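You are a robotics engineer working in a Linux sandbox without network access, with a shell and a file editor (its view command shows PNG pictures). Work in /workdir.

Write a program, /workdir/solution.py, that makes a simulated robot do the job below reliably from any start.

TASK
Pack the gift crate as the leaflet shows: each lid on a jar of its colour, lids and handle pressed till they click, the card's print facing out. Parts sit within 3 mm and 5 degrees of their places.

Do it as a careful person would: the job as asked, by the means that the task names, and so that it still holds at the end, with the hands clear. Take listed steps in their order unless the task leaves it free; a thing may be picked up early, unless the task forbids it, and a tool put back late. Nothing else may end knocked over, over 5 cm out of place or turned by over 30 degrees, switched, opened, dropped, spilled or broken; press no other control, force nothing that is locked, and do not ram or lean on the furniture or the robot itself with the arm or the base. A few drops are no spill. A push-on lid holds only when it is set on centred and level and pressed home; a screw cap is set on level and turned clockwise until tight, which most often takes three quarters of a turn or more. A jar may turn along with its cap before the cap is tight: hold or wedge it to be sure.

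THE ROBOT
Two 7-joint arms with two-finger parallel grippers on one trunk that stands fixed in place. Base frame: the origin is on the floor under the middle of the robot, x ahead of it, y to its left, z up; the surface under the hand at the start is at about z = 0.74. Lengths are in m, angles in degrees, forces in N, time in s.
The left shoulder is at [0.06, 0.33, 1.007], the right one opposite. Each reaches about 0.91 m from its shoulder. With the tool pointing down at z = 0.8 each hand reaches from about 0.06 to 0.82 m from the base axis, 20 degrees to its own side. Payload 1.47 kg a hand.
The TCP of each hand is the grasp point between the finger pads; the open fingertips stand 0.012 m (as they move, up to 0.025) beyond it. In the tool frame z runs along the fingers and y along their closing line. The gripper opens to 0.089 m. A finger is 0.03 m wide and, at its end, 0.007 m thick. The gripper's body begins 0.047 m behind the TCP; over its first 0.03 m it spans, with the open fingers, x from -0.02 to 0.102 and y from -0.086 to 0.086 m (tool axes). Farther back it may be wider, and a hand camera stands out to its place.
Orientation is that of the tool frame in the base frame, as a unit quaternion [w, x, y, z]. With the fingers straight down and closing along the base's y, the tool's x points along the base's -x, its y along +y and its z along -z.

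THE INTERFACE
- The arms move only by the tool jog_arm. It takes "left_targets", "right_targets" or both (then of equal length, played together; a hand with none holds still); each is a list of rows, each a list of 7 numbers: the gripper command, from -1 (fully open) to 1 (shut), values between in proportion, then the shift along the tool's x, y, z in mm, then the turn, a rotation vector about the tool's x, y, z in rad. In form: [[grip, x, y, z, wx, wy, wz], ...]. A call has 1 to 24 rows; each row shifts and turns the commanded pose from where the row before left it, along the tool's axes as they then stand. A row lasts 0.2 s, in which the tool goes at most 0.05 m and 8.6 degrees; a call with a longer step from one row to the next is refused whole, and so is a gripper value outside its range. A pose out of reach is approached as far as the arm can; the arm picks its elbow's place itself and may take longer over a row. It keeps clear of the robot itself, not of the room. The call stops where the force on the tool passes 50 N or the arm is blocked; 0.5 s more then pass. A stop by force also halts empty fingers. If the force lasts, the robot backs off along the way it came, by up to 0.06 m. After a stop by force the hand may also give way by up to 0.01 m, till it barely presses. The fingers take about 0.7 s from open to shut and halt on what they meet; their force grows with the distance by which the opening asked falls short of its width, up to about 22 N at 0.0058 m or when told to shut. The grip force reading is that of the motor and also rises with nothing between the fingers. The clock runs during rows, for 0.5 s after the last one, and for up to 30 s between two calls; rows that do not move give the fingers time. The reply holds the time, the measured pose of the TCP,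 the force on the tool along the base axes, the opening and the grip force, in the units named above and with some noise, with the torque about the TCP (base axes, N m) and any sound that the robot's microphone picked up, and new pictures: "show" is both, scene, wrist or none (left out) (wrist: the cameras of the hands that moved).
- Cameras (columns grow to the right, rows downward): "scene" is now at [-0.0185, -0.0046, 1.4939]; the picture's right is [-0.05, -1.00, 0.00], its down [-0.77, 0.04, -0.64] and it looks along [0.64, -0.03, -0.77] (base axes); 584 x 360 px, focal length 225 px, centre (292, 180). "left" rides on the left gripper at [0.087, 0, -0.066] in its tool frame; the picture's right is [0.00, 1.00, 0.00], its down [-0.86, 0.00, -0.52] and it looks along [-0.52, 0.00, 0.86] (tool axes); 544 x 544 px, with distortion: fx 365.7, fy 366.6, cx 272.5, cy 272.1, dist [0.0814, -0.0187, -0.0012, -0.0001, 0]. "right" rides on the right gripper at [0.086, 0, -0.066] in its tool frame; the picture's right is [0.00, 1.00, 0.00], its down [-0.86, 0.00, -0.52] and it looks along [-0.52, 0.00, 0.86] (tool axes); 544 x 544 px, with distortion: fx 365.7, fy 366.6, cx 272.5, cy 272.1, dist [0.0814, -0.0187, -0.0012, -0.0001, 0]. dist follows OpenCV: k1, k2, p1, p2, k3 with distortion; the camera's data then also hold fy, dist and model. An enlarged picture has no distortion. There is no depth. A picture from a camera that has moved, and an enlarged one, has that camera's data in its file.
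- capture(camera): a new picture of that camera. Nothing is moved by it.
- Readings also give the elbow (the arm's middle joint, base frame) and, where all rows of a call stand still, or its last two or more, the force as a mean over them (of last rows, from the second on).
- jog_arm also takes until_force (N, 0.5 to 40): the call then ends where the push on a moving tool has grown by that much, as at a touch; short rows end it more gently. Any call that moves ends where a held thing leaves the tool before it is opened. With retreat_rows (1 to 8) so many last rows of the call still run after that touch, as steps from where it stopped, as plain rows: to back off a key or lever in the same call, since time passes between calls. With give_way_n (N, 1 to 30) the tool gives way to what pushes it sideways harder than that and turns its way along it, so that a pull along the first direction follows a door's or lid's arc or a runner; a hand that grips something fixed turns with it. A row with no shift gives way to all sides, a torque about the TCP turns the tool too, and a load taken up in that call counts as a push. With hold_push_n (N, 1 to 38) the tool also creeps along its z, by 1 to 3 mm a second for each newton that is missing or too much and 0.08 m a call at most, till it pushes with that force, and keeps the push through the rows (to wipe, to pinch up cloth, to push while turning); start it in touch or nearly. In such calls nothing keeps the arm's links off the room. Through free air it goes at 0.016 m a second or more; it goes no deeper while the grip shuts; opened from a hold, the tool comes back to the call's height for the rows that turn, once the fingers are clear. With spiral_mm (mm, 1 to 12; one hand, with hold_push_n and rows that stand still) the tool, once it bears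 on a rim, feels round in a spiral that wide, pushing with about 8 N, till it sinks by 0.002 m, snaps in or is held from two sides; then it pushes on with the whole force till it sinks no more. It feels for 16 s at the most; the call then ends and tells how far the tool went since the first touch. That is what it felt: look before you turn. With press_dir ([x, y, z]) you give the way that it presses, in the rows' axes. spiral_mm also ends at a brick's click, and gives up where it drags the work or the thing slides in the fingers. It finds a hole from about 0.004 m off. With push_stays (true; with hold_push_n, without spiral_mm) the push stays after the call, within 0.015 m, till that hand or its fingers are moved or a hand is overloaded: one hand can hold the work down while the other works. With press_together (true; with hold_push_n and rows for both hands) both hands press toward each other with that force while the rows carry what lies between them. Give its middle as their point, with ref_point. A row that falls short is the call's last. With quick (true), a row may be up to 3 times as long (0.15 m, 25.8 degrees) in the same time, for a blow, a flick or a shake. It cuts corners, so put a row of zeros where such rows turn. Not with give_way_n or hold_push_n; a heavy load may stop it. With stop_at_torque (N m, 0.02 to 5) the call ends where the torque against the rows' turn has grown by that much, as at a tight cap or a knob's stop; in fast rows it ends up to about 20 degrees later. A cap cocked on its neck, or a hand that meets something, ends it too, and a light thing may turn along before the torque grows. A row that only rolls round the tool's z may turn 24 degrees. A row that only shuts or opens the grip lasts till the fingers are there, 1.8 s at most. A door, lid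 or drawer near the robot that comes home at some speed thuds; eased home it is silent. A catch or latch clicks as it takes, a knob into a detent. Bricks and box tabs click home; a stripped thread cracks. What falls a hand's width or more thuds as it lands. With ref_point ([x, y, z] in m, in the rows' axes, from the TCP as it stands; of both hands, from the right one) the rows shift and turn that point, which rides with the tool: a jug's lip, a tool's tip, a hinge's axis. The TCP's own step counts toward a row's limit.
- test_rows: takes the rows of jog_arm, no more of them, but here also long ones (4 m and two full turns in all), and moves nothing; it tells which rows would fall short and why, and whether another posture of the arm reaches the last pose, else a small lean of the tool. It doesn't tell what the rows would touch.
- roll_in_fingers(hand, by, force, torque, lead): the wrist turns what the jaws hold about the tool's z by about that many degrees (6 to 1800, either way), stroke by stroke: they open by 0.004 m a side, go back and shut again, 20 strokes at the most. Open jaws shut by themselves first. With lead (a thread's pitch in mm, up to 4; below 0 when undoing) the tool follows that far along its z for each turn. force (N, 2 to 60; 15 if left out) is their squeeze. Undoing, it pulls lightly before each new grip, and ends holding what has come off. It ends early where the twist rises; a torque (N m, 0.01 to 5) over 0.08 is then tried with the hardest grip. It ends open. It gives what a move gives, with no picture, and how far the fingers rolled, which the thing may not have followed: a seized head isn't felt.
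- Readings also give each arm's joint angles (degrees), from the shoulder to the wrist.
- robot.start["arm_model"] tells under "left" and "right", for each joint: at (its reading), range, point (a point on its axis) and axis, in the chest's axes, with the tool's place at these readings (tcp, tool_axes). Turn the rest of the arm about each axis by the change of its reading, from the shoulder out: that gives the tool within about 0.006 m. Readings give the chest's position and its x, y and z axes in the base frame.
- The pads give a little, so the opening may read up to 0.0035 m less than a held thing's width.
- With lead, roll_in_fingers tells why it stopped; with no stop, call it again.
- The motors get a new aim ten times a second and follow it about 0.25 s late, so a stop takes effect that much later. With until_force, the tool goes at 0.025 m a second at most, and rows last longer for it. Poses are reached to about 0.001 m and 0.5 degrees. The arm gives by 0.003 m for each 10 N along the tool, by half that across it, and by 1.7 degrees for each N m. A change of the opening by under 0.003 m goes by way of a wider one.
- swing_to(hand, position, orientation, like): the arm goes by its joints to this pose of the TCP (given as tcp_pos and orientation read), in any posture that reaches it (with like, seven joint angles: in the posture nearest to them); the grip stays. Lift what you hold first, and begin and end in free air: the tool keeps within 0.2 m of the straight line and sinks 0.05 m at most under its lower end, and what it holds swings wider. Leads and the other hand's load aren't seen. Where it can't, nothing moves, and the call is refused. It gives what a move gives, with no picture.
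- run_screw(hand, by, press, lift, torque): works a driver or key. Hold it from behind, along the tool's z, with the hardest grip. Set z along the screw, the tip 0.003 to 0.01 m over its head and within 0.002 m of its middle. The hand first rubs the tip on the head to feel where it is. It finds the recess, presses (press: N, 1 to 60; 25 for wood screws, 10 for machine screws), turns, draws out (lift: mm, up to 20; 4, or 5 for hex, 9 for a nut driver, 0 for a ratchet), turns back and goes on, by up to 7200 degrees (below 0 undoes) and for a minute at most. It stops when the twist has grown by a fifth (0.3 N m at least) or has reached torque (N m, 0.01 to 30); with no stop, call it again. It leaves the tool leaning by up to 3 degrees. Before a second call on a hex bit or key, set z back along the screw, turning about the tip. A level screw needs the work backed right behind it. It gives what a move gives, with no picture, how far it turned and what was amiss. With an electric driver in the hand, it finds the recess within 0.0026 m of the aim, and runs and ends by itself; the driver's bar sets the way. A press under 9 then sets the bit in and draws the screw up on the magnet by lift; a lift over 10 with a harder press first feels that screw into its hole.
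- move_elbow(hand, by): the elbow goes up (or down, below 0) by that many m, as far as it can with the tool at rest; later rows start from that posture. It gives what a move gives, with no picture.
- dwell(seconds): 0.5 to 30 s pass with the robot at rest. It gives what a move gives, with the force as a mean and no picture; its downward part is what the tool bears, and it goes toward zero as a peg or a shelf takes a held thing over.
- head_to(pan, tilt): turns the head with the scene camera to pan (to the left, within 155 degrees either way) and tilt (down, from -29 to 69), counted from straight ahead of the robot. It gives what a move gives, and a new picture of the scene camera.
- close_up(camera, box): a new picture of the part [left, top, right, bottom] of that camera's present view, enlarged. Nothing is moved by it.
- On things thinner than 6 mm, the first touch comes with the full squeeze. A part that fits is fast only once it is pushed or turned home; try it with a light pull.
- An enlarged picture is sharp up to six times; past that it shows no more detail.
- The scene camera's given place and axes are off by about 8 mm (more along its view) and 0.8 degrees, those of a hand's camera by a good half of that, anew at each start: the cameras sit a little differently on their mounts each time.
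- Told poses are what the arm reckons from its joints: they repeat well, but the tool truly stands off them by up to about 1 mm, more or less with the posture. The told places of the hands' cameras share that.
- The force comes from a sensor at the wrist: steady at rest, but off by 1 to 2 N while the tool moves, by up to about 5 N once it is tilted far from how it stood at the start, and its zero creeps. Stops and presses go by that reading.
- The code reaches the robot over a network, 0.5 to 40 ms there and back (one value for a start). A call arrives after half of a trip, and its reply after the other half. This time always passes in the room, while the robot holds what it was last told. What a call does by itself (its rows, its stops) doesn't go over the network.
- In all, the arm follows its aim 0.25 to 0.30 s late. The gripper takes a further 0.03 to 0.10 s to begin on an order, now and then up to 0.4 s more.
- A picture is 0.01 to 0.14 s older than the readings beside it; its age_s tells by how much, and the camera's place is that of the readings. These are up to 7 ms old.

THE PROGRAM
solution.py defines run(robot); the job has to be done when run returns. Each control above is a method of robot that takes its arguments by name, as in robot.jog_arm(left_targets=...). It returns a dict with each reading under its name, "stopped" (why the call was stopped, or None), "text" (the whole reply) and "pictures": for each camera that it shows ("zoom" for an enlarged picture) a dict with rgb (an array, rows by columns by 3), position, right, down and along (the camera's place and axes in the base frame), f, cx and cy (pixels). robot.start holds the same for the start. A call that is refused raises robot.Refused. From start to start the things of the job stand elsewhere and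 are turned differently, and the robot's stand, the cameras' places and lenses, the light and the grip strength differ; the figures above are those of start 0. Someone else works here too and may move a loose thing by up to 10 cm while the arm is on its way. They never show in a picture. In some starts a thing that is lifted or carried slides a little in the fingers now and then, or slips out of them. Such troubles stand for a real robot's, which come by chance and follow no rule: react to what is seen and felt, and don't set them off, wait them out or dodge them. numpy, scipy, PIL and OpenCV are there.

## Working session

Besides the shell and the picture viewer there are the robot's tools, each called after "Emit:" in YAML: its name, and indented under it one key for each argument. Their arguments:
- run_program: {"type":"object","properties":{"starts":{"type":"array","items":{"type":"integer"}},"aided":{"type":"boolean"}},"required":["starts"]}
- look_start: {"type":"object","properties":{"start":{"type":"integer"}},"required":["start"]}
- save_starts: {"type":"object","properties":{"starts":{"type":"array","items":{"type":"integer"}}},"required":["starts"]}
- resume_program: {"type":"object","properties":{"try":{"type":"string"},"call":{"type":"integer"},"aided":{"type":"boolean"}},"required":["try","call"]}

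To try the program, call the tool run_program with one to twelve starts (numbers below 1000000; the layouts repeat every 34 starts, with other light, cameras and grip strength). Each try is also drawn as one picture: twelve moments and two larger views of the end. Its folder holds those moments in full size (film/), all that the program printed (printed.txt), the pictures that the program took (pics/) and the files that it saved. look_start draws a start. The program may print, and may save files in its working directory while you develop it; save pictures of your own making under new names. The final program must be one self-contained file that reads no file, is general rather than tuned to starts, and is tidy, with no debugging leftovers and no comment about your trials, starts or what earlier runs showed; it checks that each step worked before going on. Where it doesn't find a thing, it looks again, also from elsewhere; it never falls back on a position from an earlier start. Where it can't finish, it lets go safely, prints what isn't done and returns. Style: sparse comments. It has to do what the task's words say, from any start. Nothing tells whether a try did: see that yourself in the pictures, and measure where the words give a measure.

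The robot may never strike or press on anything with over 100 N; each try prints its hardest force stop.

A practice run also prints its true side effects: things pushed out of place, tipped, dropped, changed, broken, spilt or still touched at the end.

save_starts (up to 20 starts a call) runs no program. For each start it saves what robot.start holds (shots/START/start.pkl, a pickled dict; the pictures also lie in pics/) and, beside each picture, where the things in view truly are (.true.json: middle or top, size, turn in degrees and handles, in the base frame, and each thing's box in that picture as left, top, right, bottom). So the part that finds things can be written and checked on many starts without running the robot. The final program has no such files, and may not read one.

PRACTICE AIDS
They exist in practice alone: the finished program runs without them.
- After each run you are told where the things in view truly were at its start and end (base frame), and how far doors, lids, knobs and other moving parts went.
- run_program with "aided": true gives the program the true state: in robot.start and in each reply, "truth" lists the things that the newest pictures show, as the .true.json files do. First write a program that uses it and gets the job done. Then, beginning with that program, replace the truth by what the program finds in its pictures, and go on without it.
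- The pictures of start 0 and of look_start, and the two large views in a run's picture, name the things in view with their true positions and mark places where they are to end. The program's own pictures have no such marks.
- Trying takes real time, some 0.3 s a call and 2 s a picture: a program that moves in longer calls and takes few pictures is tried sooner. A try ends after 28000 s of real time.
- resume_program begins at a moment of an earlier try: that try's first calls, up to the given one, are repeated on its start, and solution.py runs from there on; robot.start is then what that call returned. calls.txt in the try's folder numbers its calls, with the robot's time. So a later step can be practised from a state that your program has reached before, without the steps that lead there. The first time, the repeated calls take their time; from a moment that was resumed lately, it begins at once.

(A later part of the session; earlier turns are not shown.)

```bash
cd /workdir/dev; cat p3_view.py p4_shape.py p5_fit.py
```

```text
# ---------------------------------------------------------------- pictures

class Camera:
    """mount is its told pose in the tool's axes; error is how it truly sits from there."""

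    def __init__(self, name, mount=None):
        self.name, self.mount = name, mount
        self.play = freedom((4, 4, 8), 0.5) if mount is None else freedom((3, 3, 6), 0.35)
        self.error = np.zeros(6)
        self.white = None


def told_pose(picture):
    u, _, v = np.linalg.svd(np.array([picture["right"], picture["down"], picture["along"]]).T)
    return frame(picture["position"], u @ v)


def white_of(rgb):
    """The colour of the table and the wall: the commonest tint among the brighter pixels."""
    pixels = rgb[::4, ::4].reshape(-1, 3) + 1
    pixels = pixels[(pixels.min(1) > np.percentile(pixels.min(1), 60)) & (pixels.max(1) < 250)]
    tint = pixels / pixels.mean(1, keepdims=True)
    return np.median(tint[np.ptp(tint, axis=1) <= np.median(np.ptp(tint, axis=1)) + 0.1], axis=0)


class View:
    def __init__(self, camera, picture, body=(), tool=None):
        self.camera, self.body, self.tool = camera, list(body), tool
        self.told = told_pose(picture) if tool is None else tool @ camera.mount
        self.focal = float(picture["f"]), float(picture.get("fy", picture["f"]))
        self.centre = float(picture["cx"]), float(picture["cy"])
        self.lens = [float(k) for k in picture.get("dist", np.zeros(5))]
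        self.rgb = picture["rgb"].astype(np.float32)
        self.size = np.array(self.rgb.shape[1::-1], np.int32)
        if camera.white is None:
            camera.white = white_of(self.rgb)
        self.smooth = cv2.GaussianBlur(np.sqrt(self.rgb + 8) * 16, (0, 0), 0.7)

    @property
    def pose(self):
        return self.told @ twist(self.camera.error)

    @property
    def eye(self):
        return self.pose[:3, 3]

    def unhidden(self, T):
        view = copy.copy(self)
        view.told, view.body = T @ self.told, []
        return view

    def project(self, points):
        back = inverse(self.pose).astype(points.dtype)
        x, y, z = np.moveaxis(points @ back[:3, :3].T + back[:3, 3], -1, 0)
        x, y = (np.clip(a / np.maximum(z, 1e-3), -1.4, 1.4) for a in (x, y))
        (k1, k2, p1, p2), (fx, fy), (cx, cy) = self.lens[:4], self.focal, self.centre
        r2 = x * x + y * y
        scale = 1 + r2 * (k1 + k2 * r2) + 2 * (p2 * x + p1 * y)
        return np.stack([(x * scale + p2 * r2) * fx + cx, (y * scale + p1 * r2) * fy + cy], -1)

    def pixels(self, points):
        uv = np.clip((self.project(points) + 0.5).astype(np.int32), 0, self.size - 1)
        return uv[..., 0], uv[..., 1]

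    def pixel_size(self, point):
        return np.linalg.norm(point - self.eye) / self.focal[0]

    def shows(self, points, solids=(), grow=0.001, anywhere=False):
        """Which points the solids leave in sight; with anywhere, the frame and the robot don't count."""
        uv, eye = self.project(points), self.eye
        seen = ((uv > 4) & (uv < self.size - 5)).all(-1) | anywhere
        for group, margin in (([] if anywhere else self.body, 0.002), (solids, grow)):
            for s in group:
                if seen.any() and s.may_hide(eye, points[seen]):
                    seen[seen] = ~s.hides(eye, points[seen], margin)
        return seen

    @cached_property
    def masks(self):
        balanced = cv2.GaussianBlur(self.rgb, (0, 0), 0.7) / self.camera.white.astype(np.float32)
        hue, saturation, value = np.moveaxis(cv2.cvtColor(balanced, cv2.COLOR_RGB2HSV), 2, 0)
        glare, shade = value > 1.2 * np.median(value), value < 0.6 * np.median(value)

        def within(low, high, least, most=1.0):
            return ((hue - low) % 360 < high - low) & (saturation > least) & (saturation <= most)

        return {"red": within(-20, np.where(shade, 22, 16), np.where(glare, 0.2, 0.45)),
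                "green": within(117, 168, np.where(glare, 0.16, 0.3)),
                "yellow": within(40, 66, np.where(glare, 0.25, 0.62)), "blue": within(185, 232, 0.42),
                "wood": within(26, 75, 0.3, 0.7), "sticks": within(14, 48, 0.3),
                "brown": within(-5, 33, np.where(glare, 0.1, 0.2)),
                "lettered": cv2.GaussianBlur(self.strokes, (0, 0), 6) > 0.25}

    @cached_property
    def strokes(self):
        """1 on fine dark lines, as of lettering, and 0 elsewhere."""
        grey = np.log(self.smooth[..., 1])
        fine, broad = (cv2.morphologyEx(grey, cv2.MORPH_BLACKHAT, np.ones((size, size))) for size in (5, 15))
        return ((fine > 0.025) & (fine > 0.4 * broad)).astype(np.float32)

    @cached_property
    def footprints(self):
        """The area of table that each pixel takes in; 0 where it looks past the near edge."""
        u, v = np.meshgrid(*[(np.arange(n) - c) / f for n, c, f in zip(self.size, self.centre, self.focal)])
        x, _, z = np.moveaxis(np.stack([u, v, np.ones_like(u)], -1) @ self.pose[:3, :3].T, -1, 0)
        height, down = self.eye[2] - TABLE, np.maximum(-z, 0.2)
        return (self.eye[0] + x * height / down > TABLE_EDGE) * height ** 2 / (np.prod(self.focal) * down ** 3)

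    def covered(self, solids):
        mask = np.zeros(self.rgb.shape[:2], np.uint8)
        for s in solids:
            points = s.skin(0.012)
            points = points[apply(inverse(self.pose), points)[:, 2] > 0.02]
            if len(points):
                cv2.fillConvexPoly(mask, cv2.convexHull(np.rint(self.project(points)).astype(np.int32)), 1)
        return cv2.dilate(mask, np.ones((3, 3))) > 0

    def read(self, image, points):
        u, v = self.pixels(points)
        return image[v, u]

    def coloured(self, colour, points):
        return self.read(self.masks[colour], points)

    def normals(self, points, tangents):
        return unit(self.project(points + 1e-4 * tangents) - self.project(points))[:, ::-1] * [1, -1]

    @cached_property
    def edges(self):
        """How much of an edge each pixel is, from 0 to 1, for eight directions."""
        gx, gy = (cv2.Sobel(self.smooth, -1, *d) / 8 for d in ((1, 0), (0, 1)))
        across = np.stack([np.linalg.norm(gx * np.cos(a) + gy * np.sin(a), axis=2)
                           for a in np.arange(8, dtype=np.float32) * np.float32(np.pi / 8)], -1)
        strength = np.maximum(across - np.roll(across, 4, -1), 0)
        return cv2.GaussianBlur(strength / (strength + 5), (0, 0), 0.8)

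    def nearest_edges(self, points, tangents, white, reach):
        """For each point of an outline: whether an edge (or a white line) runs near it, its pixel and its normal."""
        uv, n = self.project(points), self.normals(points, tangents)
        steps = span(reach + 2.5, 0.5)
        profile = 0
        for k in (-2, -1, 0, 1, 2):
            at = (uv[:, None] + steps[:, None] * n[:, None] + k * n[:, None, ::-1] * [1, -1]).astype(np.float32)
            profile = profile + cv2.remap(self.smooth, at[..., 0], at[..., 1], cv2.INTER_CUBIC) / 5
        slope, blue = np.linalg.norm(profile[:, 5:-3] - profile[:, 3:-5], axis=2), profile[..., 2]
        ridge = blue[:, 4:-4] - 0.5 * (blue[:, 8:] + blue[:, :-8]) - 0.25 * np.abs(blue[:, 8:] - blue[:, :-8])
        strength = np.where(white[:, None], ridge, slope)
        a, b, c, steps = strength[:, :-2], strength[:, 1:-1], strength[:, 2:], steps[5:-5]
        peaks = np.where((b >= a) & (b > c), b * np.exp(-0.5 * (steps / reach) ** 2), 0)
        best = np.arange(len(uv)), peaks.argmax(1)
        offset = steps[best[1]] + 0.25 * (a - c)[best] / np.minimum((a - 2 * b + c)[best], -1e-6)
        return peaks[best] > 2.5, uv + offset[:, None] * n, n


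# ---------------------------------------------------------------- the things of the job

def polyline(*corners, spacing=4.0, facing=(0, 0, 0)):
    """Rows of point, direction, facing and whiteness along lines between corners given in mm."""
    out = []
    for a, b in zip(np.array(corners[:-1], float), np.array(corners[1:], float)):
        length = np.linalg.norm(b - a)
        at = np.linspace(2, length - 2, int(round(length / spacing))) if length > 8 else length * np.array([0.4, 0.6])
        out += [np.r_[(a + s * (b - a) / length) / 1000, (b - a) / length, facing, 0] for s in at]
    return np.array(out)


def rectangle(x, y, z, spacing=4.0):
    (x0, x1), (y0, y1) = [(-e, e) if np.isscalar(e) else e for e in (x, y)]
    return polyline((x0, y0, z), (x1, y0, z), (x1, y1, z), (x0, y1, z), (x0, y0, z), spacing=spacing)


def circle(radius, z, facing=0, count=48, white=False):
    """facing: 1 for a line that shows on the side toward the eye, -1 on the other side."""
    a = np.arange(count) * 2 * np.pi / count
    out, along = np.c_[np.cos(a), np.sin(a), 0 * a], np.c_[-np.sin(a), np.cos(a), 0 * a]
    return np.c_[(out * radius + [0, 0, z]) / 1000, along, out * facing + [0, 0, 0.3 * (facing < 0)], 0 * a + white]


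def plate(half, thickness, height, bevel=0):
    x, y, top = half - bevel, thickness / 2, height - bevel
    lines = [polyline((-x, k * y, height), (x, k * y, height), spacing=5) for k in (1, -1)]
    lines += [polyline((-x, k * y, 0), (x, k * y, 0), spacing=5, facing=(0, k, 0)) for k in (1, -1)]
    lines += [polyline((j * half, k * y, top), (j * half, k * y, bevel), spacing=2.5) for j in (1, -1) for k in (1, -1)]
    return lines + [polyline((j * x, -y, height), (j * x, y, height)) for j in (1, -1)]


def slot(x, mouth, end):
    return [polyline((x - 2.3, y, mouth), (x - 2.3, y, end), (x + 2.3, y, end), (x + 2.3, y, mouth), spacing=1.5,
                     facing=(0, y / 4, 0)) for y in (2, -2)]


def moved(T, lines):
    return np.c_[apply(T, lines[:, :3]), lines[:, 3:6] @ T[:3, :3].T, lines[:, 6:9] @ T[:3, :3].T, lines[:, 9]]


def facing(lines, eye, least=0.15):
    return lines[~lines[:, 6:9].any(1) | ((unit(eye - lines[:, :3]) * lines[:, 6:9]).sum(1) > least)]


@dataclass(eq=False)
class Shape:
    """Origin in the middle of the underside, x along the length, z up."""
    name: str
    solids: list
    lines: list
    marks: list = None      # lines that tell which way up it is
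    opaque: list = None
    side: tuple = None      # radius and heights of a round part's wall
    paint: list = None      # rings that show its colour
    bare: list = None       # rings that do not

    def at(self, T):
        return [s.at(T) for s in self.solids]

    @cached_property
    def skin(self):
        return np.vstack([s.skin(0.008) for s in self.solids])

    @cached_property
    def middle(self):
        return (self.skin.min(0) + self.skin.max(0)) / 2

    @cached_property
    def flips(self):
        """No turn, and half turns about the three axes through the middle."""
        return [np.eye(4)] + [frame(self.middle) @ turn(axis, 180) @ frame(-self.middle) for axis in "xyz"]

    def visible(self, lines, T, view, others):
        lines = facing(np.vstack(lines), apply(inverse(T), view.eye))
        points = apply(T, lines[:, :3])
        own = [s.at(T) for s in self.opaque or self.solids]
        shown = view.shows(points, own, -0.0006, anywhere=True)
        return lines[shown & view.shows(points, others)], shown.sum()

    def outline(self, T, view, others=()):
        """The points, directions and whiteness, in the shape's axes, of the edges that the view can show."""
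        lines = list(self.lines)
        if self.side:
            (radius, low, high), (x, y, _) = self.side, apply(inverse(T), view.eye) * 1000
            for k in (1, -1) if np.hypot(x, y) > 2 * radius else ():
                a = np.arctan2(y, x) + k * np.arccos(radius / np.hypot(x, y))
                lines.append(polyline(*[(radius * np.cos(a), radius * np.sin(a), z) for z in (low, high)], spacing=3))
        lines = self.visible(lines, T, view, others)[0]
        return lines[:, :3], lines[:, 3:6], lines[:, 9] > 0


class Turned:
    side = None

    def __init__(self, shape, pose):
        self.shape, self.pose, self.solids = shape, pose, shape.at(pose)

    def outline(self, T, view, others=()):
        points, tangents, white = self.shape.outline(T @ self.pose, view, others)
        return apply(self.pose, points), tangents @ self.pose[:3, :3].T, white


BOTH = (1, -1)
LEANING = turn("y", -60)

CRATE = Shape(
    "crate",
    [block(100, 68, (0, 7)), block(46, (-77, -68), (0, 25))]
    + [s for k in BOTH for s in (block(100.5, (62 * k, 68.6 * k), (0, 48)), block((93.9 * k, 100.5 * k), 68, (0, 48)),
                                 block((100 * k, 113 * k), 16, (0, 47)))],
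    [rectangle(100.5, 68.6, 48), rectangle(93.9, 62.0, 48)])
TRAY = Shape(
    "tray",
    [block(140, 125, (0, 4))] + [s for k in BOTH for s in (block(140, (121.5 * k, 125 * k), (0, 12)),
                                                           block((136.5 * k, 140 * k), 125, (0, 12)))],
    [polyline(*ends, spacing=8) for k in BOTH for ends in (((-128, 125 * k, 11), (128, 125 * k, 11)),
                                                           ((140 * k, -113, 11), (140 * k, 113, 11)))])
LEAFLET = Shape(
    "leaflet",
    [block((0, 297), 210, (-30, 0)).at(LEANING), block((90, 150), 210, (0, 150)), block((45, 150), 210, (0, 75))],
    [moved(LEANING, rectangle((1, 297), 210, 0, spacing=10))])
WALL = Shape("wall", [block((190, 300), 1500, (0, 800))], [])
LONG = Shape("long divider", [block(93, 2, (0, 40))], plate(93, 4, 40, 2), marks=slot(32, 38, 20) + slot(-32, 38, 20))
SHORT = Shape("short divider", [block(61, 2, (0, 40))], plate(61, 4, 40, 2), marks=slot(0, 2, 20))
CARD = Shape("card", [block(40, 1.5, (0, 56))], plate(40, 3, 56))
HANDLE = Shape(
    "handle",
    [block(109, 9, (107, 119))] + [block((101.5 * k, 109.5 * k), 9, (0, 107)) for k in BOTH],
    [line for k in BOTH for line in (polyline((-108, 8.7 * k, 119), (108, 8.7 * k, 119), facing=(0, -k, 0.3)),
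                                     polyline((-108, 8.7 * k, 107), (108, 8.7 * k, 107), facing=(0, k, 0)),
                                     polyline((108.5 * k, -8, 119), (108.5 * k, 8, 119), spacing=1.5))]
    + [polyline((u * j, 8.9 * k, 102), (u * j, 8.9 * k, 25), spacing=6)
       for u in (101.5, 109.5) for j in BOTH for k in BOTH])
JAR = Shape(
    "jar", [drum(26, (0, 73)), drum(23.5, (73, 85))],
    [circle(26.3, 47.3, 1, 96, white=True), circle(26.3, 11.4, 1, 32, white=True), circle(26.3, 50, -1, 40)],
    opaque=[drum(26, (8, 49)), drum(20, (49, 80))], side=(26.3, 8, 70),
    paint=[circle(26, z, 1, 36) for z in (16, 26, 42)], bare=[circle(26, 60, 1, 36), circle(29, -3, 1, 36)])
STICKS = [circle(radius, 82, 0, 9) for radius in (5, 11)] + [circle(20, z, 1, 24) for z in (62, 74)]
LID = Shape(
    "lid", [drum(26.5, (0, 12))],
    [circle(25.5, 12, 1), circle(26.5, 0, 1), circle(26.5, 11, -1, 64), moved(turn("x", 180), circle(26.5, 0, -1)),
     circle(23.8, 0)],
    side=(26.5, 1, 11),
    paint=[circle(radius, 12, 0, radius) for radius in (7, 15, 23)],
    bare=[circle(33, 12, -1, 36), circle(33, 0, 1, 36)])
PADS = Shape("fingertips", [], [polyline(*ends, spacing=1.5) for k in BOTH for ends in (
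    ((12, 44.85 * k, 11.4), (-14, 44.85 * k, 11.4)), ((-15.6, 44.85 * k, 10), (-15.6, 44.85 * k, -17)),
    ((15, 51.9 * k, 12), (15, 51.9 * k, -4)), ((15, 44.4 * k, 10.3), (15, 52.9 * k, 10.3)))])

COLOURS = ("red", "green", "yellow")
ACROSS, UPSIDE_DOWN = turn("z", -90), LID.flips[1]
CLIPS = ([(LONG, shift(0.118, 0, 0.006) @ ACROSS), (SHORT, shift(0.081, 0, 0.006) @ ACROSS),
          (SHORT, shift(0.044, 0, 0.006) @ ACROSS)],
         [(HANDLE, shift(0, -0.088, 0.006)), (CARD, shift(0.122, 0.036, 0.006) @ ACROSS)])
TRAYS = [Shape("tray", TRAY.solids + clips, TRAY.lines) for clips in (
    [block(6, 4, (4, 18)).at(shift(x, y * k))
     for x, y in ((0.118, 0.063), (0.081, 0.042), (0.044, 0.042)) for k in BOTH],
    [block((99 * k, 115 * k), (-102, -74), (4, 28)) for k in BOTH]
    + [block((116, 128), (y - 4, y + 4), (4, 21)) for y in (12, 60)])]


@dataclass(eq=False)
class Part:
    shape: Shape
    pose: np.ndarray
    colour: str = ""
    quality: float = 1.0
    blur: float = 0.01
    place: np.ndarray = None    # its pose in the crate's axes, once it is packed
    tray: "Part" = None         # the tray in whose clip it stands
    astray: bool = False        # it has fallen, and may lie in any way

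    def __str__(self):
        return f"{self.colour} {self.shape.name}".strip()

    @property
    def solids(self):
        return self.shape.at(self.pose)

    @property
    def middle(self):
        return apply(self.pose, self.shape.middle)

    @property
    def foot(self):
        return apply(self.pose, self.shape.skin)[:, 2].min()


# ---------------------------------------------------------------- fitting shapes to pictures

def search(shape, T, views, others=(), x=0.0, y=0.0, z=0.0, spins=(0.0,), axis="z"):
    """The pose near T whose outline lies best on edges, and how well (0 to 1)."""
    step = 1.5 * min(view.pixel_size(T[:3, 3]) for view in views)
    shifts = np.stack(np.meshgrid(span(x, step), span(y, step), span(z, 1.5 * step)), -1).reshape(-1, 3)
    moves = (shifts @ T[:3, :3].T).astype(np.float32)[:, None]
    outlines = [shape.outline(T, view, others) for view in views]
    best = 0.0, T
    for spin in spins:
        turned, total, count = T @ turn(axis, spin), 0.0, 0
        for view, (points, tangents, _) in zip(views, outlines):
            every = 1 + len(points) // 80
            points, tangents = apply(turned, points[::every]), tangents[::every] @ turned[:3, :3].T
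            if len(points):
                nx, ny = view.normals(points, tangents).T
                way = np.rint(np.arctan2(ny, nx) * 8 / np.pi).astype(int) % 8
                u, v = view.pixels(points.astype(np.float32) + moves)
                total, count = total + view.edges[v, u, way].sum(1), count + len(points)
        if count and total.max() / count > best[0]:
            best = total.max() / count, T @ frame(shifts[total.argmax()]) @ turn(axis, spin)
    return best[1], best[0]


@dataclass
class Matches:
    view: View
    points: np.ndarray
    pixels: np.ndarray
    normals: np.ndarray
    sought: int

    def errors(self, T):
        return ((self.view.project(apply(T, self.points)) - self.pixels) * self.normals).sum(1)


def match(shape, T, view, others, reach):
    points, tangents, white = shape.outline(T, view, others)
    if not len(points):
        return Matches(view, points, np.zeros((0, 2)), np.zeros((0, 2)), 0)
    found, pixels, normals = view.nearest_edges(apply(T, points), tangents @ T[:3, :3].T, white, reach)
    return Matches(view, points[found], pixels[found], normals[found], len(points))


def solve(errors, p, scale=0.6):
    """Least squares that gives little weight to stray edges; the unknowns are counted in their freedoms."""
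    for _ in range(6):
        e, unknowns = errors(p), np.eye(len(p))
        J = np.array([errors(p + 1e-4 * d) - e for d in unknowns]) / 1e-4
        weighed = J / (1 + (e / scale) ** 2)
        p = p - np.linalg.solve(weighed @ J.T + unknowns, weighed @ e + p)
    return p


def fit(shape, T, views, others=(), free=STANDING, reaches=(3, 2, 1.5)):
    """The pose refined on the edges, the share of the outline that they bear out, and its number of points."""
    start, p = T, np.zeros(6)
    free = free * [1, 1, 1, 1, 1, not shape.side]
    for reach in reaches:
        matches = [match(shape, T, view, others, reach) for view in views]
        p = solve(lambda p: np.concatenate([m.errors(start @ twist(free * p)) for m in matches]), p, reach / 3)
        T = start @ twist(free * p)
    sought = sum(m.sought for m in matches)
    return T, sum((np.abs(m.errors(T)) < 1).sum() for m in matches) / max(sought, 1), sought


def sighting(shape, T, view):
    T = fit(shape, T, [view], (), freedom(4, 1))[0]
    m = match(shape, T, view, (), 1.5)
    good = np.abs(m.errors(T)) < 1
    return Matches(view, m.points[good], m.pixels[good], m.normals[good], m.sought)


def adjust(camera, pads, rims=(), crate=np.eye(4), free=STANDING):
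    """Sets the camera's error from sightings of the fingertips and of the crate; returns the crate's pose."""
    def errors(p):
        camera.error = camera.play * p[:6]
        T = crate @ twist(free * p[6:])
        return np.concatenate([m.errors(np.eye(4)) for m in pads] + [0.4 * m.errors(T) for m in rims])

    p = solve(errors, solve(errors, np.r_[camera.error / camera.play, np.zeros(6)], 100), 1)
    errors(p)
    return crate @ twist(free * p[6:])


def calibrate(camera, views, crate):
    """Finds how a hand's camera sits, from its open fingertips and the crate's rim; returns the crate's pose."""
    bare = [view.unhidden(inverse(view.tool)) for view in views]
    T, _ = search(PADS, np.eye(4), bare[:3], (), 0.014, 0.011, 0.018)
    pads = [sighting(PADS, T, view) for view in bare]
    adjust(camera, pads)
    rims = [sighting(CRATE, search(CRATE, crate, [view], (), 0.03, 0.03, 0, span(4, 1))[0], view) for view in views]
    rims = [m for m in rims if len(m.points) > max(60, 0.5 * m.sought)]
    if len(rims) < 2:
        raise Trouble("the crate does not show in the hand's camera")
    return adjust(camera, pads, rims, crate)
```

```bash
cd /workdir/dev; cat p6_find.py p6_hunt.py p8_bench.py
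```

```text
# ---------------------------------------------------------------- finding things

CELL = 0.004
IN_FINGERS = freedom((4, 0.3, 4), (0.3, 6, 0.1))
LIKELY = {JAR: 0.35, LID: 0.55}
PLAN = np.array([[(x, y, TABLE) for y in np.arange(-0.76, 0.7, CELL)] for x in np.arange(TABLE_EDGE, 1.0, CELL)])


def patches(view, pixels, height, half, spins=(0,), count=3, least=0.15):
    """Poses on the table where a rectangle at that height is best filled with the marked pixels."""
    points = (PLAN + [0, 0, height]).astype(np.float32)
    mask = (view.read(pixels, points) & view.shows(points)).astype(np.float32)
    offsets = np.stack(np.meshgrid(*[span(np.hypot(*half) + 0.02, CELL)] * 2, indexing="ij"), -1)
    scores = []
    for spin in spins:
        out = (np.abs(offsets @ turn("z", spin)[:2, :2]) - half).max(-1)
        kernel = (out < 0) - 0.5 * ((out > 0.008) & (out < 0.016))
        scores.append(cv2.filter2D(mask, -1, kernel / (out < 0).sum(), borderType=cv2.BORDER_CONSTANT))
    best, which, poses = np.max(scores, 0), np.argmax(scores, 0), []
    while len(poses) < count and best.max() > least:
        at = np.unravel_index(best.argmax(), best.shape)
        poses.append(frame(PLAN[at]) @ turn("z", spins[which[at]]))
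        best[np.linalg.norm(PLAN - PLAN[at], axis=2) < 1.5 * min(half)] = 0
    return poses


def locate(shape, T, views, others, reach, spin=0, free=STANDING):
    """Searches round T and refines; returns the pose and the share of its outline that was found."""
    step = np.degrees(1.5 * min(view.pixel_size(T[:3, 3]) for view in views) / max(s.half.max() for s in shape.solids))
    T = search(shape, T, views, others, reach, reach, 0, span(spin, step))[0]
    T, share, count = fit(shape, T, views, others, free)
    return T, share * min(1, count / 24)


def track(shape, T, views, others, reach=0.004):
    """Like locate, for a thing that has most likely stayed where it was."""
    kept, share, count = fit(shape, T, views, others)
    found = locate(shape, T, views, others, reach, 0 if shape.side else 1)
    return max((kept, share * min(1, count / 24)), found, key=lambda f: f[1] + 0.03 * (f[0] is kept))


def find_in_fingers(shape, grip, tool, view):
    """The tool's pose in the axes of a held part, which may have slid or turned between the pads; None if in doubt."""
    pads = shift(z=0.012)
    held, start = Turned(shape, inverse(grip @ pads)), tool @ pads
    if len(held.outline(start, view)[0]) < (50 if shape is JAR else 24):
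        return None
    guesses = [start] + [search(held, start @ turn("y", tilt), [view], (), *reach)[0]
                         for tilt in mirrored(0, 3, 6, 10, 16, 24) for reach in ((0.005, 0, 0.008), (0.018, 0, 0.036))]
    T, share, _ = max((fit(held, T, [view], (), IN_FINGERS) for T in guesses),
                      key=lambda f: f[2] * (f[1] - 0.55) - np.dot(apart(f[0], start), (300, 1)))
    far = np.greater(apart(T, start), (0.005, 3)).any()
    note("load", shape.name, share, (inverse(start) @ T)[:3, 3] * 1000, apart(T, start)[1])
    return grip @ pads @ inverse(T) @ tool if share > (0.78 if far and shape is JAR else 0.6) else None


def find_fingers(tool, opening, view):
    y, tip = opening * 500 + 7, fingertip(opening) * 1000
    lines = [polyline((-15, k * y, tip - 14), (-15, k * y, tip), (15, k * y, tip), (15, k * y, tip - 14), spacing=1.5,
                      facing=(0, k, 0)) for k in BOTH]
    shape = Shape("fingertips", [], lines)
    T, share, _ = fit(shape, search(shape, tool, [view], (), 0.002, 0, 0.003)[0], [view], (), freedom((2, 0.1, 2), 0.1))
    return T if share > 0.6 and apart(T, tool)[0] < 0.004 else tool


def paint_score(shape, colour, T, view, others, reach=0.0):
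    """The place near T where a jar or lid suits the colours best, how well, and how much of it is in sight."""
    shifts = np.stack(np.meshgrid(span(reach, 0.002), span(reach, 0.002), [0]), -1).reshape(-1, 1, 3)

    def share(lines, name, default):
        lines, total = shape.visible(lines, T, view, others)
        found = view.coloured(name, apply(T, lines[:, :3]) + shifts).mean(1) if len(lines) > 3 else default
        return found + np.zeros(len(shifts)), len(lines) / max(total, 12)

    score, in_sight = share(shape.paint, colour, 0)
    score -= 0.7 * share(shape.bare, colour, 0)[0]
    if shape is JAR:
        score *= np.minimum(1, 0.5 + share(STICKS, "sticks", 0.3)[0])
    near = score >= score.max() - 0.02
    return frame(shifts[near].mean(0)[0]) @ T, score.max(), in_sight


def judge(shape, colour, T, view, others, ground):
    """The jar or lid that may stand near T; its quality is 0 where the view cannot tell."""
    for reach in (0.02, 0.006):
        T, score, _ = paint_score(shape, colour, ground(T), view, others, reach)
        if score < 0.25:
            return Part(shape, T, colour, 0)
    T, share = locate(shape, ground(T), [view], others, 0.006)
    _, score, in_sight = paint_score(shape, colour, T, view, others)
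    sunk = clearance(apply(T, circle(20, 18 if shape is JAR else 11, 0, 12)[:, :3]), others) < 0
    quality = 0 if sunk or in_sight < 0.25 else score * share * min(1, 0.6 + in_sight)
    return Part(shape, frame(T[:3, 3]), colour, quality, view.pixel_size(T[:3, 3]) / max(in_sight, 0.1))


def gap(a, b):
    return np.linalg.norm((a.middle - b.middle)[:2])


def spot(view, others, ground):
    guesses = []
    for colour in COLOURS:
        for T in patches(view, view.masks[colour], 0.012, (0.02, 0.02), count=14, least=0.1):
            toward = unit((view.eye - T[:3, 3]) * [1, 1, 0])
            slope = np.linalg.norm((view.eye - T[:3, 3])[:2]) / (view.eye[2] - TABLE)
            guesses += [(LID, colour, T), (JAR, colour, frame(toward * (0.017 * slope - 0.02)) @ T)]
    found = []
    for part, guess in sorted(((judge(*g, view, others, ground), g) for g in guesses), key=lambda j: -j[0].quality):
        if part.quality > 0 and all(gap(part, p) > 0.045 for p in found):
            nearby = [s for p in found for s in p.solids if gap(part, p) < 0.2]
            part = judge(*guess, view, others + nearby, ground) if nearby else part
            if part.quality > LIKELY[part.shape]:
                found.append(part)
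    room = np.vstack([circle(22, z, 0, 12) for z in (10, 75)])[:, :3]
    return [p for p in found if view.shows(apply(p.pose, room)).mean() > 0.85]


def holder_contrast(crate, views):
    """How the card holder's spot stands out from the same line beside it; middling where it is hidden."""
    def colour(view, y, z, *ends):
        points = apply(crate, np.vstack([polyline((a, y, z), (b, y, z), spacing=2) for a, b in ends])[:, :3])
        seen = view.read(view.rgb, points[view.shows(points, CRATE.at(crate)[2:], 0)])
        return np.log(np.median(seen, axis=0) + 4) if len(seen) > 7 else np.full(3, np.nan)

    contrasts = [np.linalg.norm(colour(view, *line, (54, 70), (-70, -54)) - colour(view, *line, (-40, 40)))
                 for view in views for line in ((-71, 25), (-75, 25), (-77, 20))]
    return np.nanmean([0.35] + contrasts)


def brownness(shape, T, view):
    top = shape.solids[0]
    points = apply(T @ top.pose, np.linspace([-0.9, 0, 1], [0.9, 0, 1], 40) * top.half)
    points = points[view.shows(points)]
    return (view.coloured("brown", points) | view.coloured("wood", points)).mean() if len(points) > 4 else 0


def lettering(T, view, others=()):
    """How busy the card's near face is along three lines: at its foot, above its middle and at its top."""
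    x, z = np.meshgrid(span(0.016, 0.0005), np.add.outer((0.0125, 0.034, 0.043), span(0.003, 0.001)))
    points = apply(T, np.stack([x, 0 * x, z], -1))
    grey = np.log(view.read(view.smooth, points)[..., 1])
    seen = view.shows(points, others).reshape(3, -1)
    strokes = np.abs(grey - cv2.blur(grey, (13, 3))).reshape(3, -1)
    return (strokes * seen).sum(1) / np.maximum(seen.sum(1), 100)


def hollow(T, view, others=()):
    """How much darker a lid's underside is along its wall than on its rim and in its middle."""
    rings = [apply(T, circle(radius, 0)[:, :3]) for radius in (25, 22, 8)]
    rim, wall, middle = (np.log(view.read(view.smooth, ring).max(-1)) for ring in rings)
    return ((np.minimum(rim, middle) - wall - 0.07) * view.shows(rings[1], others)).mean()


def right_way_round(shape, T, views, others):
    """How well the slots, the hollow or the print bear out a pose; above 0 if they do."""
    merit = 0
    for view in views:
        _, front, up = unit(apply(inverse(T), view.eye))
        if shape is CARD and abs(front) > 0.45 and view.shows(apply(T, shape.skin), others).mean() > 0.5:
            ink = lettering(T, view, others)
            merit += 400 * (ink[2] - ink[0]) - 10 * front if ink.mean() > 0.011 else 10 * front
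        elif shape is LID and abs(up) > 0.5:
            merit += 100 * (hollow(T, view, others) if up < 0 else -hollow(T @ UPSIDE_DOWN, view, others))
        elif shape.marks:
            marks = match(Shape("marks", shape.solids, shape.marks), T, view, others, 1)
            merit += (np.abs(marks.errors(T)) < 1).sum() - 0.4 * marks.sought
    return merit


# ---------------------------------------------------------------- finding a part that has fallen

def coats(shape, colour):
    if shape is JAR:
        return [(drum(26, (12, 47)), [colour]), (drum(17, (52, 80)), ["sticks"])]
    return [(s, {LID: [colour], CARD: ["brown", "sticks", "lettered"]}.get(shape, ["brown"])) for s in shape.solids]


def stray_colour(view, colours, things):
    """For each pixel: 1 where it has a colour that no known thing accounts for, down to -1 where it surely has not."""
    mask = np.any([view.masks[colour] for colour in colours], axis=0)
    weights = np.where(mask, 1, -0.8).astype(np.float32)
    for thing in things:
        covered = view.covered(thing.solids)
        alike = thing.shape is LEAFLET or mask[covered].sum() > 0.25 * covered.sum()
        weights[covered & (alike | ~mask)] = -0.1
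    weights[mask & (view.footprints == 0)] = -0.1
    blobs = cv2.connectedComponents((weights > 0).astype(np.uint8))[1]
    too_large = np.bincount(blobs.ravel(), view.footprints.ravel()) > 0.018
    weights[(weights > 0) & too_large[blobs]] = -0.1
    weights[view.covered(view.body)] = weights[[0, -1]] = weights[:, [0, -1]] = 0
    return weights


class Hunt:
    """The search for a part in views from several sides, first by its colour, then by its edges."""

    def __init__(self, part, views, things):
        self.part, self.shape, self.views = part, part.shape, views
        self.others = [s for thing in things for s in thing.solids]
        self.rng = np.random.default_rng(0)
        solids = coats(part.shape, part.colour)
        self.hub = solids[0][0].pose
        self.stride = np.r_[1, 1, 1, 1.2 / np.abs(self.shape.skin - self.hub[:3, 3]).max(0)[[2, 0, 0]].clip(0.025)]
        self.layers = []
        for solid, colours in solids:
            points, areas = solid.at(inverse(self.hub)).facets(0.011)
            wall = (areas[:, 2] == 0) | (part.shape is not JAR)
            self.layers.append((points[wall], areas[wall], [stray_colour(view, colours, things) for view in views]))

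    def covering(self, R, hubs):
        """How much stray colour (square metres) the part covers in each of many poses."""
        total = 0
        for points, areas, maps in self.layers:
            placed = (points @ R.transpose(0, 2, 1) + hubs[:, None]).astype(np.float32)
            total -= 0.3 * np.maximum(0, TABLE - placed[..., 2].min(1))
            for view, weights in zip(self.views, maps):
                toward = np.einsum("nij,ni->nj", R, unit(view.eye - hubs))
                total += (np.maximum(toward @ areas.T, 0) * view.read(weights, placed)).sum(1)
        return total

    def guesses(self, count=500):
        """Poses round the part's last one that cover much stray colour; they get fewer and better."""
        rng = self.rng
        spots = [*self.part.middle[:2], TABLE] + rng.uniform((-0.2, -0.2, 0), (0.2, 0.2, 0.135), (300000, 3))
        votes = sum(view.read(weights, spots) for view, weights in zip(self.views, self.layers[0][2]))
        distances = np.linalg.norm(spots - self.part.middle, axis=1)
        hubs = spots[np.argsort(3 * distances - votes - rng.random(len(spots)))[:count]]
        resting = np.c_[rng.choice((0, 0, 90, -90, 180), count), np.zeros(count), rng.uniform(0, 360, count)]
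        scatter = rng.choice((1, 30), (count, 1)) * rng.normal(size=(count, 3))
        R = Rotation.from_euler("xyz", resting + scatter, degrees=True).as_matrix()
        best = self.covering(R, hubs)
        for sizes in np.geomspace(0.02, 0.003, 600).reshape(4, -1):
            for size in sizes:
                steps = size * self.stride * rng.standard_t(2, (count, 6)) * rng.random((count, 1))
                steps *= rng.random((count, 6)) < 0.4
                turned = R @ Rotation.from_rotvec(steps[:, 3:]).as_matrix()
                shifted = hubs + np.einsum("nij,nj->ni", R, steps[:, :3])
                score = self.covering(turned, shifted)
                better = score > best
                R[better], hubs[better], best[better] = turned[better], shifted[better], score[better]
            fittest = np.tile(np.argsort(-best)[:count // 2], 2)
            R, hubs, best = R[fittest], hubs[fittest], best[fittest]
            yield from (frame(hubs[i], R[i]) for i in range(0, count // 2, 5))

    def refined(self, hub, reach=4):
        """Merit, the hub's pose and the share of the outline found, after a fit to the edges."""
        reaches = [r for r in (14, 8, 4, 2.5, 1.5) if r <= reach]
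        T, share, count = fit(self.shape, hub @ inverse(self.hub), self.views, self.others, freedom(5, 5), reaches)
        hub, free = T @ self.hub, clearance(apply(T, [*self.shape.skin, self.hub[:3, 3]]), self.others) > -0.006
        area = self.covering(hub[None, :3, :3], hub[None, :3, 3])[0]
        return free * max(area, 0) * count * max(share - 0.3, 0) ** 2, hub, share * min(1, count / 80)

    def result(self):
        shape, fits = self.shape, [self.refined(hub) for hub in self.guesses()]
        for _, hub, _ in sorted(fits, key=lambda f: -f[0])[:8]:
            fits += [self.refined(hub @ turn("x", 180)), self.refined(hub, 8), self.refined(hub, 14)]
        for size in np.geomspace(0.006, 0.001, 100):
            fits.sort(key=lambda f: -f[0])
            nudge = twist(size * self.stride * self.rng.normal(size=6))
            fits.append(self.refined(fits[self.rng.integers(5)][1] @ nudge, self.rng.choice((4, 8, 14))))
        merit, hub, share = max(fits, key=lambda f: f[0])
        poses = [hub @ inverse(self.hub) @ flip for flip in shape.flips[:1 if shape in (JAR, HANDLE) else 4]]
        return max(poses, key=self.likelihood), share * (merit > 0 and hub[0, 3] > TABLE_EDGE)

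    def likelihood(self, T):
        return right_way_round(self.shape, T, self.views, self.others) + T[2, 2] - apart(T, self.part.pose)[1] / 90


# ---------------------------------------------------------------- what is known of the table

BACK_OF_TABLE = shift(0.82, -0.05, TABLE)
KIT = {(LONG, ""): 1, (SHORT, ""): 2, (HANDLE, ""): 1, (CARD, ""): 1,
       **dict.fromkeys(itertools.product((JAR, LID), COLOURS), 2)}


def level(T, z=TABLE):
    return shift(T[0, 3], T[1, 3], z) @ turn("z", heading(T))


class Bench:
    """The things on the table. A part in the crate has a place there and moves with it."""

    def __init__(self, arms):
        self.arms, self.crate = arms, None
        self.furniture, self.trays, self.parts = [], [], []

    def solids(self, *without):
        things = self.things + self.trays + self.furniture[1:]
        return [s for thing in things if thing not in without for s in thing.solids]

    @property
    def things(self):
        """What can hide a part or be mistaken for it."""
        return [self.crate, *self.furniture[:1], *self.parts]

    def screens(self, *without):
        return [s for thing in self.things if thing not in without for s in thing.solids]

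    def ground(self, T):
        on_tray = any((np.abs(apply(inverse(t.pose), T[:3, 3])) < TRAY.solids[0].half)[:2].all() for t in self.trays)
        return level(T, TABLE + TRAY_FLOOR * on_tray)

    def loose(self, *shapes):
        return [p for p in self.parts if p.place is None and p.shape in shapes]

    @property
    def standing(self):
        return [p for p in self.loose(JAR, LID) if not p.astray]

    def move_crate(self, pose):
        self.crate.pose = pose
        for part in self.parts:
            if part.place is not None:
                part.pose = pose @ part.place

    @property
    def packed(self):
        return [p for p in self.parts if p.place is not None]

    def crate_shape(self):
        """The crate with what is in it; the lids help to find it where they hide its rim."""
        lines = CRATE.lines + [moved(p.place, LID.lines[0][::2]) for p in self.packed if p.shape is LID]
        return Shape("packed crate", CRATE.solids + [s for p in self.packed for s in p.shape.at(p.place)], lines)

    def find_crate(self, view):
        """Finds the crate anywhere in a picture from the head, up to half a turn."""
        guesses = patches(view, view.masks["wood"], 0.03, (0.105, 0.073), range(0, 180, 6), 2)
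        found = [locate(CRATE, T, [view], (), 0.02, 8, freedom((10, 10, 8), (0.5, 0.5, 10))) for T in guesses]
        T, share = max(found, key=lambda f: f[1], default=(None, 0))
        if share < 0.6:
            raise Trouble("the crate was not found")
        self.crate = Part(CRATE, level(T))

    def follow_crate(self, view):
        """Follows the crate in a picture from the head if it has been moved further than a hand's camera searches."""
        shape, pose = self.crate_shape(), self.crate.pose
        near = locate(shape, pose, [view], self.screens(self.crate, *self.packed), 0.008, 2)
        T, share = locate(shape, pose, [view], (), 0.12, 40) if near[1] < 0.7 else near
        if share > near[1] and np.greater(apart(T, pose), (0.012, 3)).any():
            self.move_crate(T)

    def find_furniture(self, view):
        T = search(LEAFLET, BACK_OF_TABLE, [view], (), 0.12, 0.25, 0, span(4, 2))[0]
        T = fit(LEAFLET, T, [view])[0]
        self.furniture = [Part(LEAFLET, T), Part(WALL, frame(T[:3, 3]))]
        guesses = patches(view, view.masks["blue"], 0.008, (0.14, 0.125), range(-45, 46, 5), 3)
        found = sorted((locate(TRAY, T, [view], (), 0.008, 5) for T in guesses), key=lambda f: -f[1])[:2]
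        if len(found) < 2 or found[1][1] < 0.3:
            raise Trouble("the trays were not found")
        self.trays = [Part(shape, T) for shape, (T, _) in zip(TRAYS, sorted(found, key=lambda f: -f[0][1, 3]))]

    def fill_clips(self):
        self.parts = [Part(shape, tray.pose @ T, tray=tray)
                      for tray, clips in zip(self.trays, CLIPS) for shape, T in clips]

    def move_tray(self, tray, pose):
        for part in self.parts:
            if part.tray is tray:
                part.pose = pose @ inverse(tray.pose) @ part.pose
        tray.pose = pose

    def follow_tray(self, tray, view, spin):
        clipped = [p for p in self.parts if p.tray is tray]
        solids = [s.at(inverse(tray.pose)) for p in clipped for s in p.solids]
        lines = [moved(inverse(tray.pose) @ p.pose, np.vstack(p.shape.lines)) for p in clipped]
        shape = Shape("full tray", TRAY.solids + solids, TRAY.lines + lines)
        self.move_tray(tray, locate(shape, tray.pose, [view], self.screens(*clipped), 0.03, spin)[0])
        self.parts = [p for p in self.parts if p not in clipped or brownness(p.shape, p.pose, view) > 0.2]

    def keep(self, sightings):
        self.parts = [p for p in self.parts if p not in self.standing]
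        for part in sorted(sightings, key=lambda p: -p.quality):
            if self.lacks(part.shape, part.colour) and all(gap(part, p) > 0.045 for p in self.loose(JAR, LID)):
                same = [p for p in sightings if str(p) == str(part) and gap(part, p) < 0.025]
                self.parts.append(replace(min(same, key=lambda p: p.blur / p.quality), quality=part.quality))

    def update(self, view):
        for seen in spot(view, self.screens(*self.standing), self.ground):
            known = min(self.standing, key=lambda p: gap(p, seen), default=None)
            if known and gap(known, seen) < 0.012:
                known.pose = seen.pose if seen.blur < known.blur and str(seen) == str(known) else known.pose
            elif seen.quality > 0.6:
                twins = [p for p in self.standing if str(p) == str(seen) and gap(p, seen) < 0.12]
                gone = [p for p in twins
                        if paint_score(p.shape, p.colour, p.pose, view, self.screens(p), 0.006)[1] < 0.4]
                if gone:
                    min(gone, key=lambda p: gap(p, seen)).pose = seen.pose
                    note("moved", seen, seen.pose[:2, 3] * 1000)

    def clues(self, shape, colour, views, lost):
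        """Where a missing part may lie: where one like it was lost, or where its colour shows without a reason."""
        poses = [p.pose for p in lost[::-1] if p.shape is shape and p.colour == colour][:1]
        for view in views:
            stray = stray_colour(view, coats(shape, colour)[0][1], self.things) > 0
            for T in patches(view, stray, 0.015, (0.02, 0.02), count=1, least=0.3):
                if all(apart(T, U)[0] > 0.15 for U in poses):
                    poses.append(T)
        return poses[:4]

    def add_found(self, part):
        """Lists a part that was hunted for; one that lies nearly flat on the ground is taken to do so."""
        skin, axis = apply(part.pose, part.shape.skin), part.pose[:3, 2 if part.shape.side else 1]
        floor = np.array([self.ground(frame(point))[2, 3] for point in skin])
        flatten = twist([*part.middle, *np.cross(axis * np.sign(axis[2]), (0, 0, 1))]) @ frame(-part.middle)
        flatten = shift(z=(floor - apply(flatten, skin)[:, 2]).max()) @ flatten
        flat = np.abs(apply(flatten, skin) - skin).max() < 0.0035
        part.pose = (flatten if flat else shift(z=max(0, (floor - skin[:, 2]).max()))) @ part.pose
        part.astray = not (flat and part.shape.side and axis[2] > 0)
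        self.parts.append(part)

    def lacks(self, shape, colour=""):
        known = self.parts + [arm.load for arm in self.arms if arm.load]
        return sum(p.shape is shape and p.colour == colour for p in known) < KIT[shape, colour]

    def missing(self):
        return [kind for kind in KIT if self.lacks(*kind)]
```

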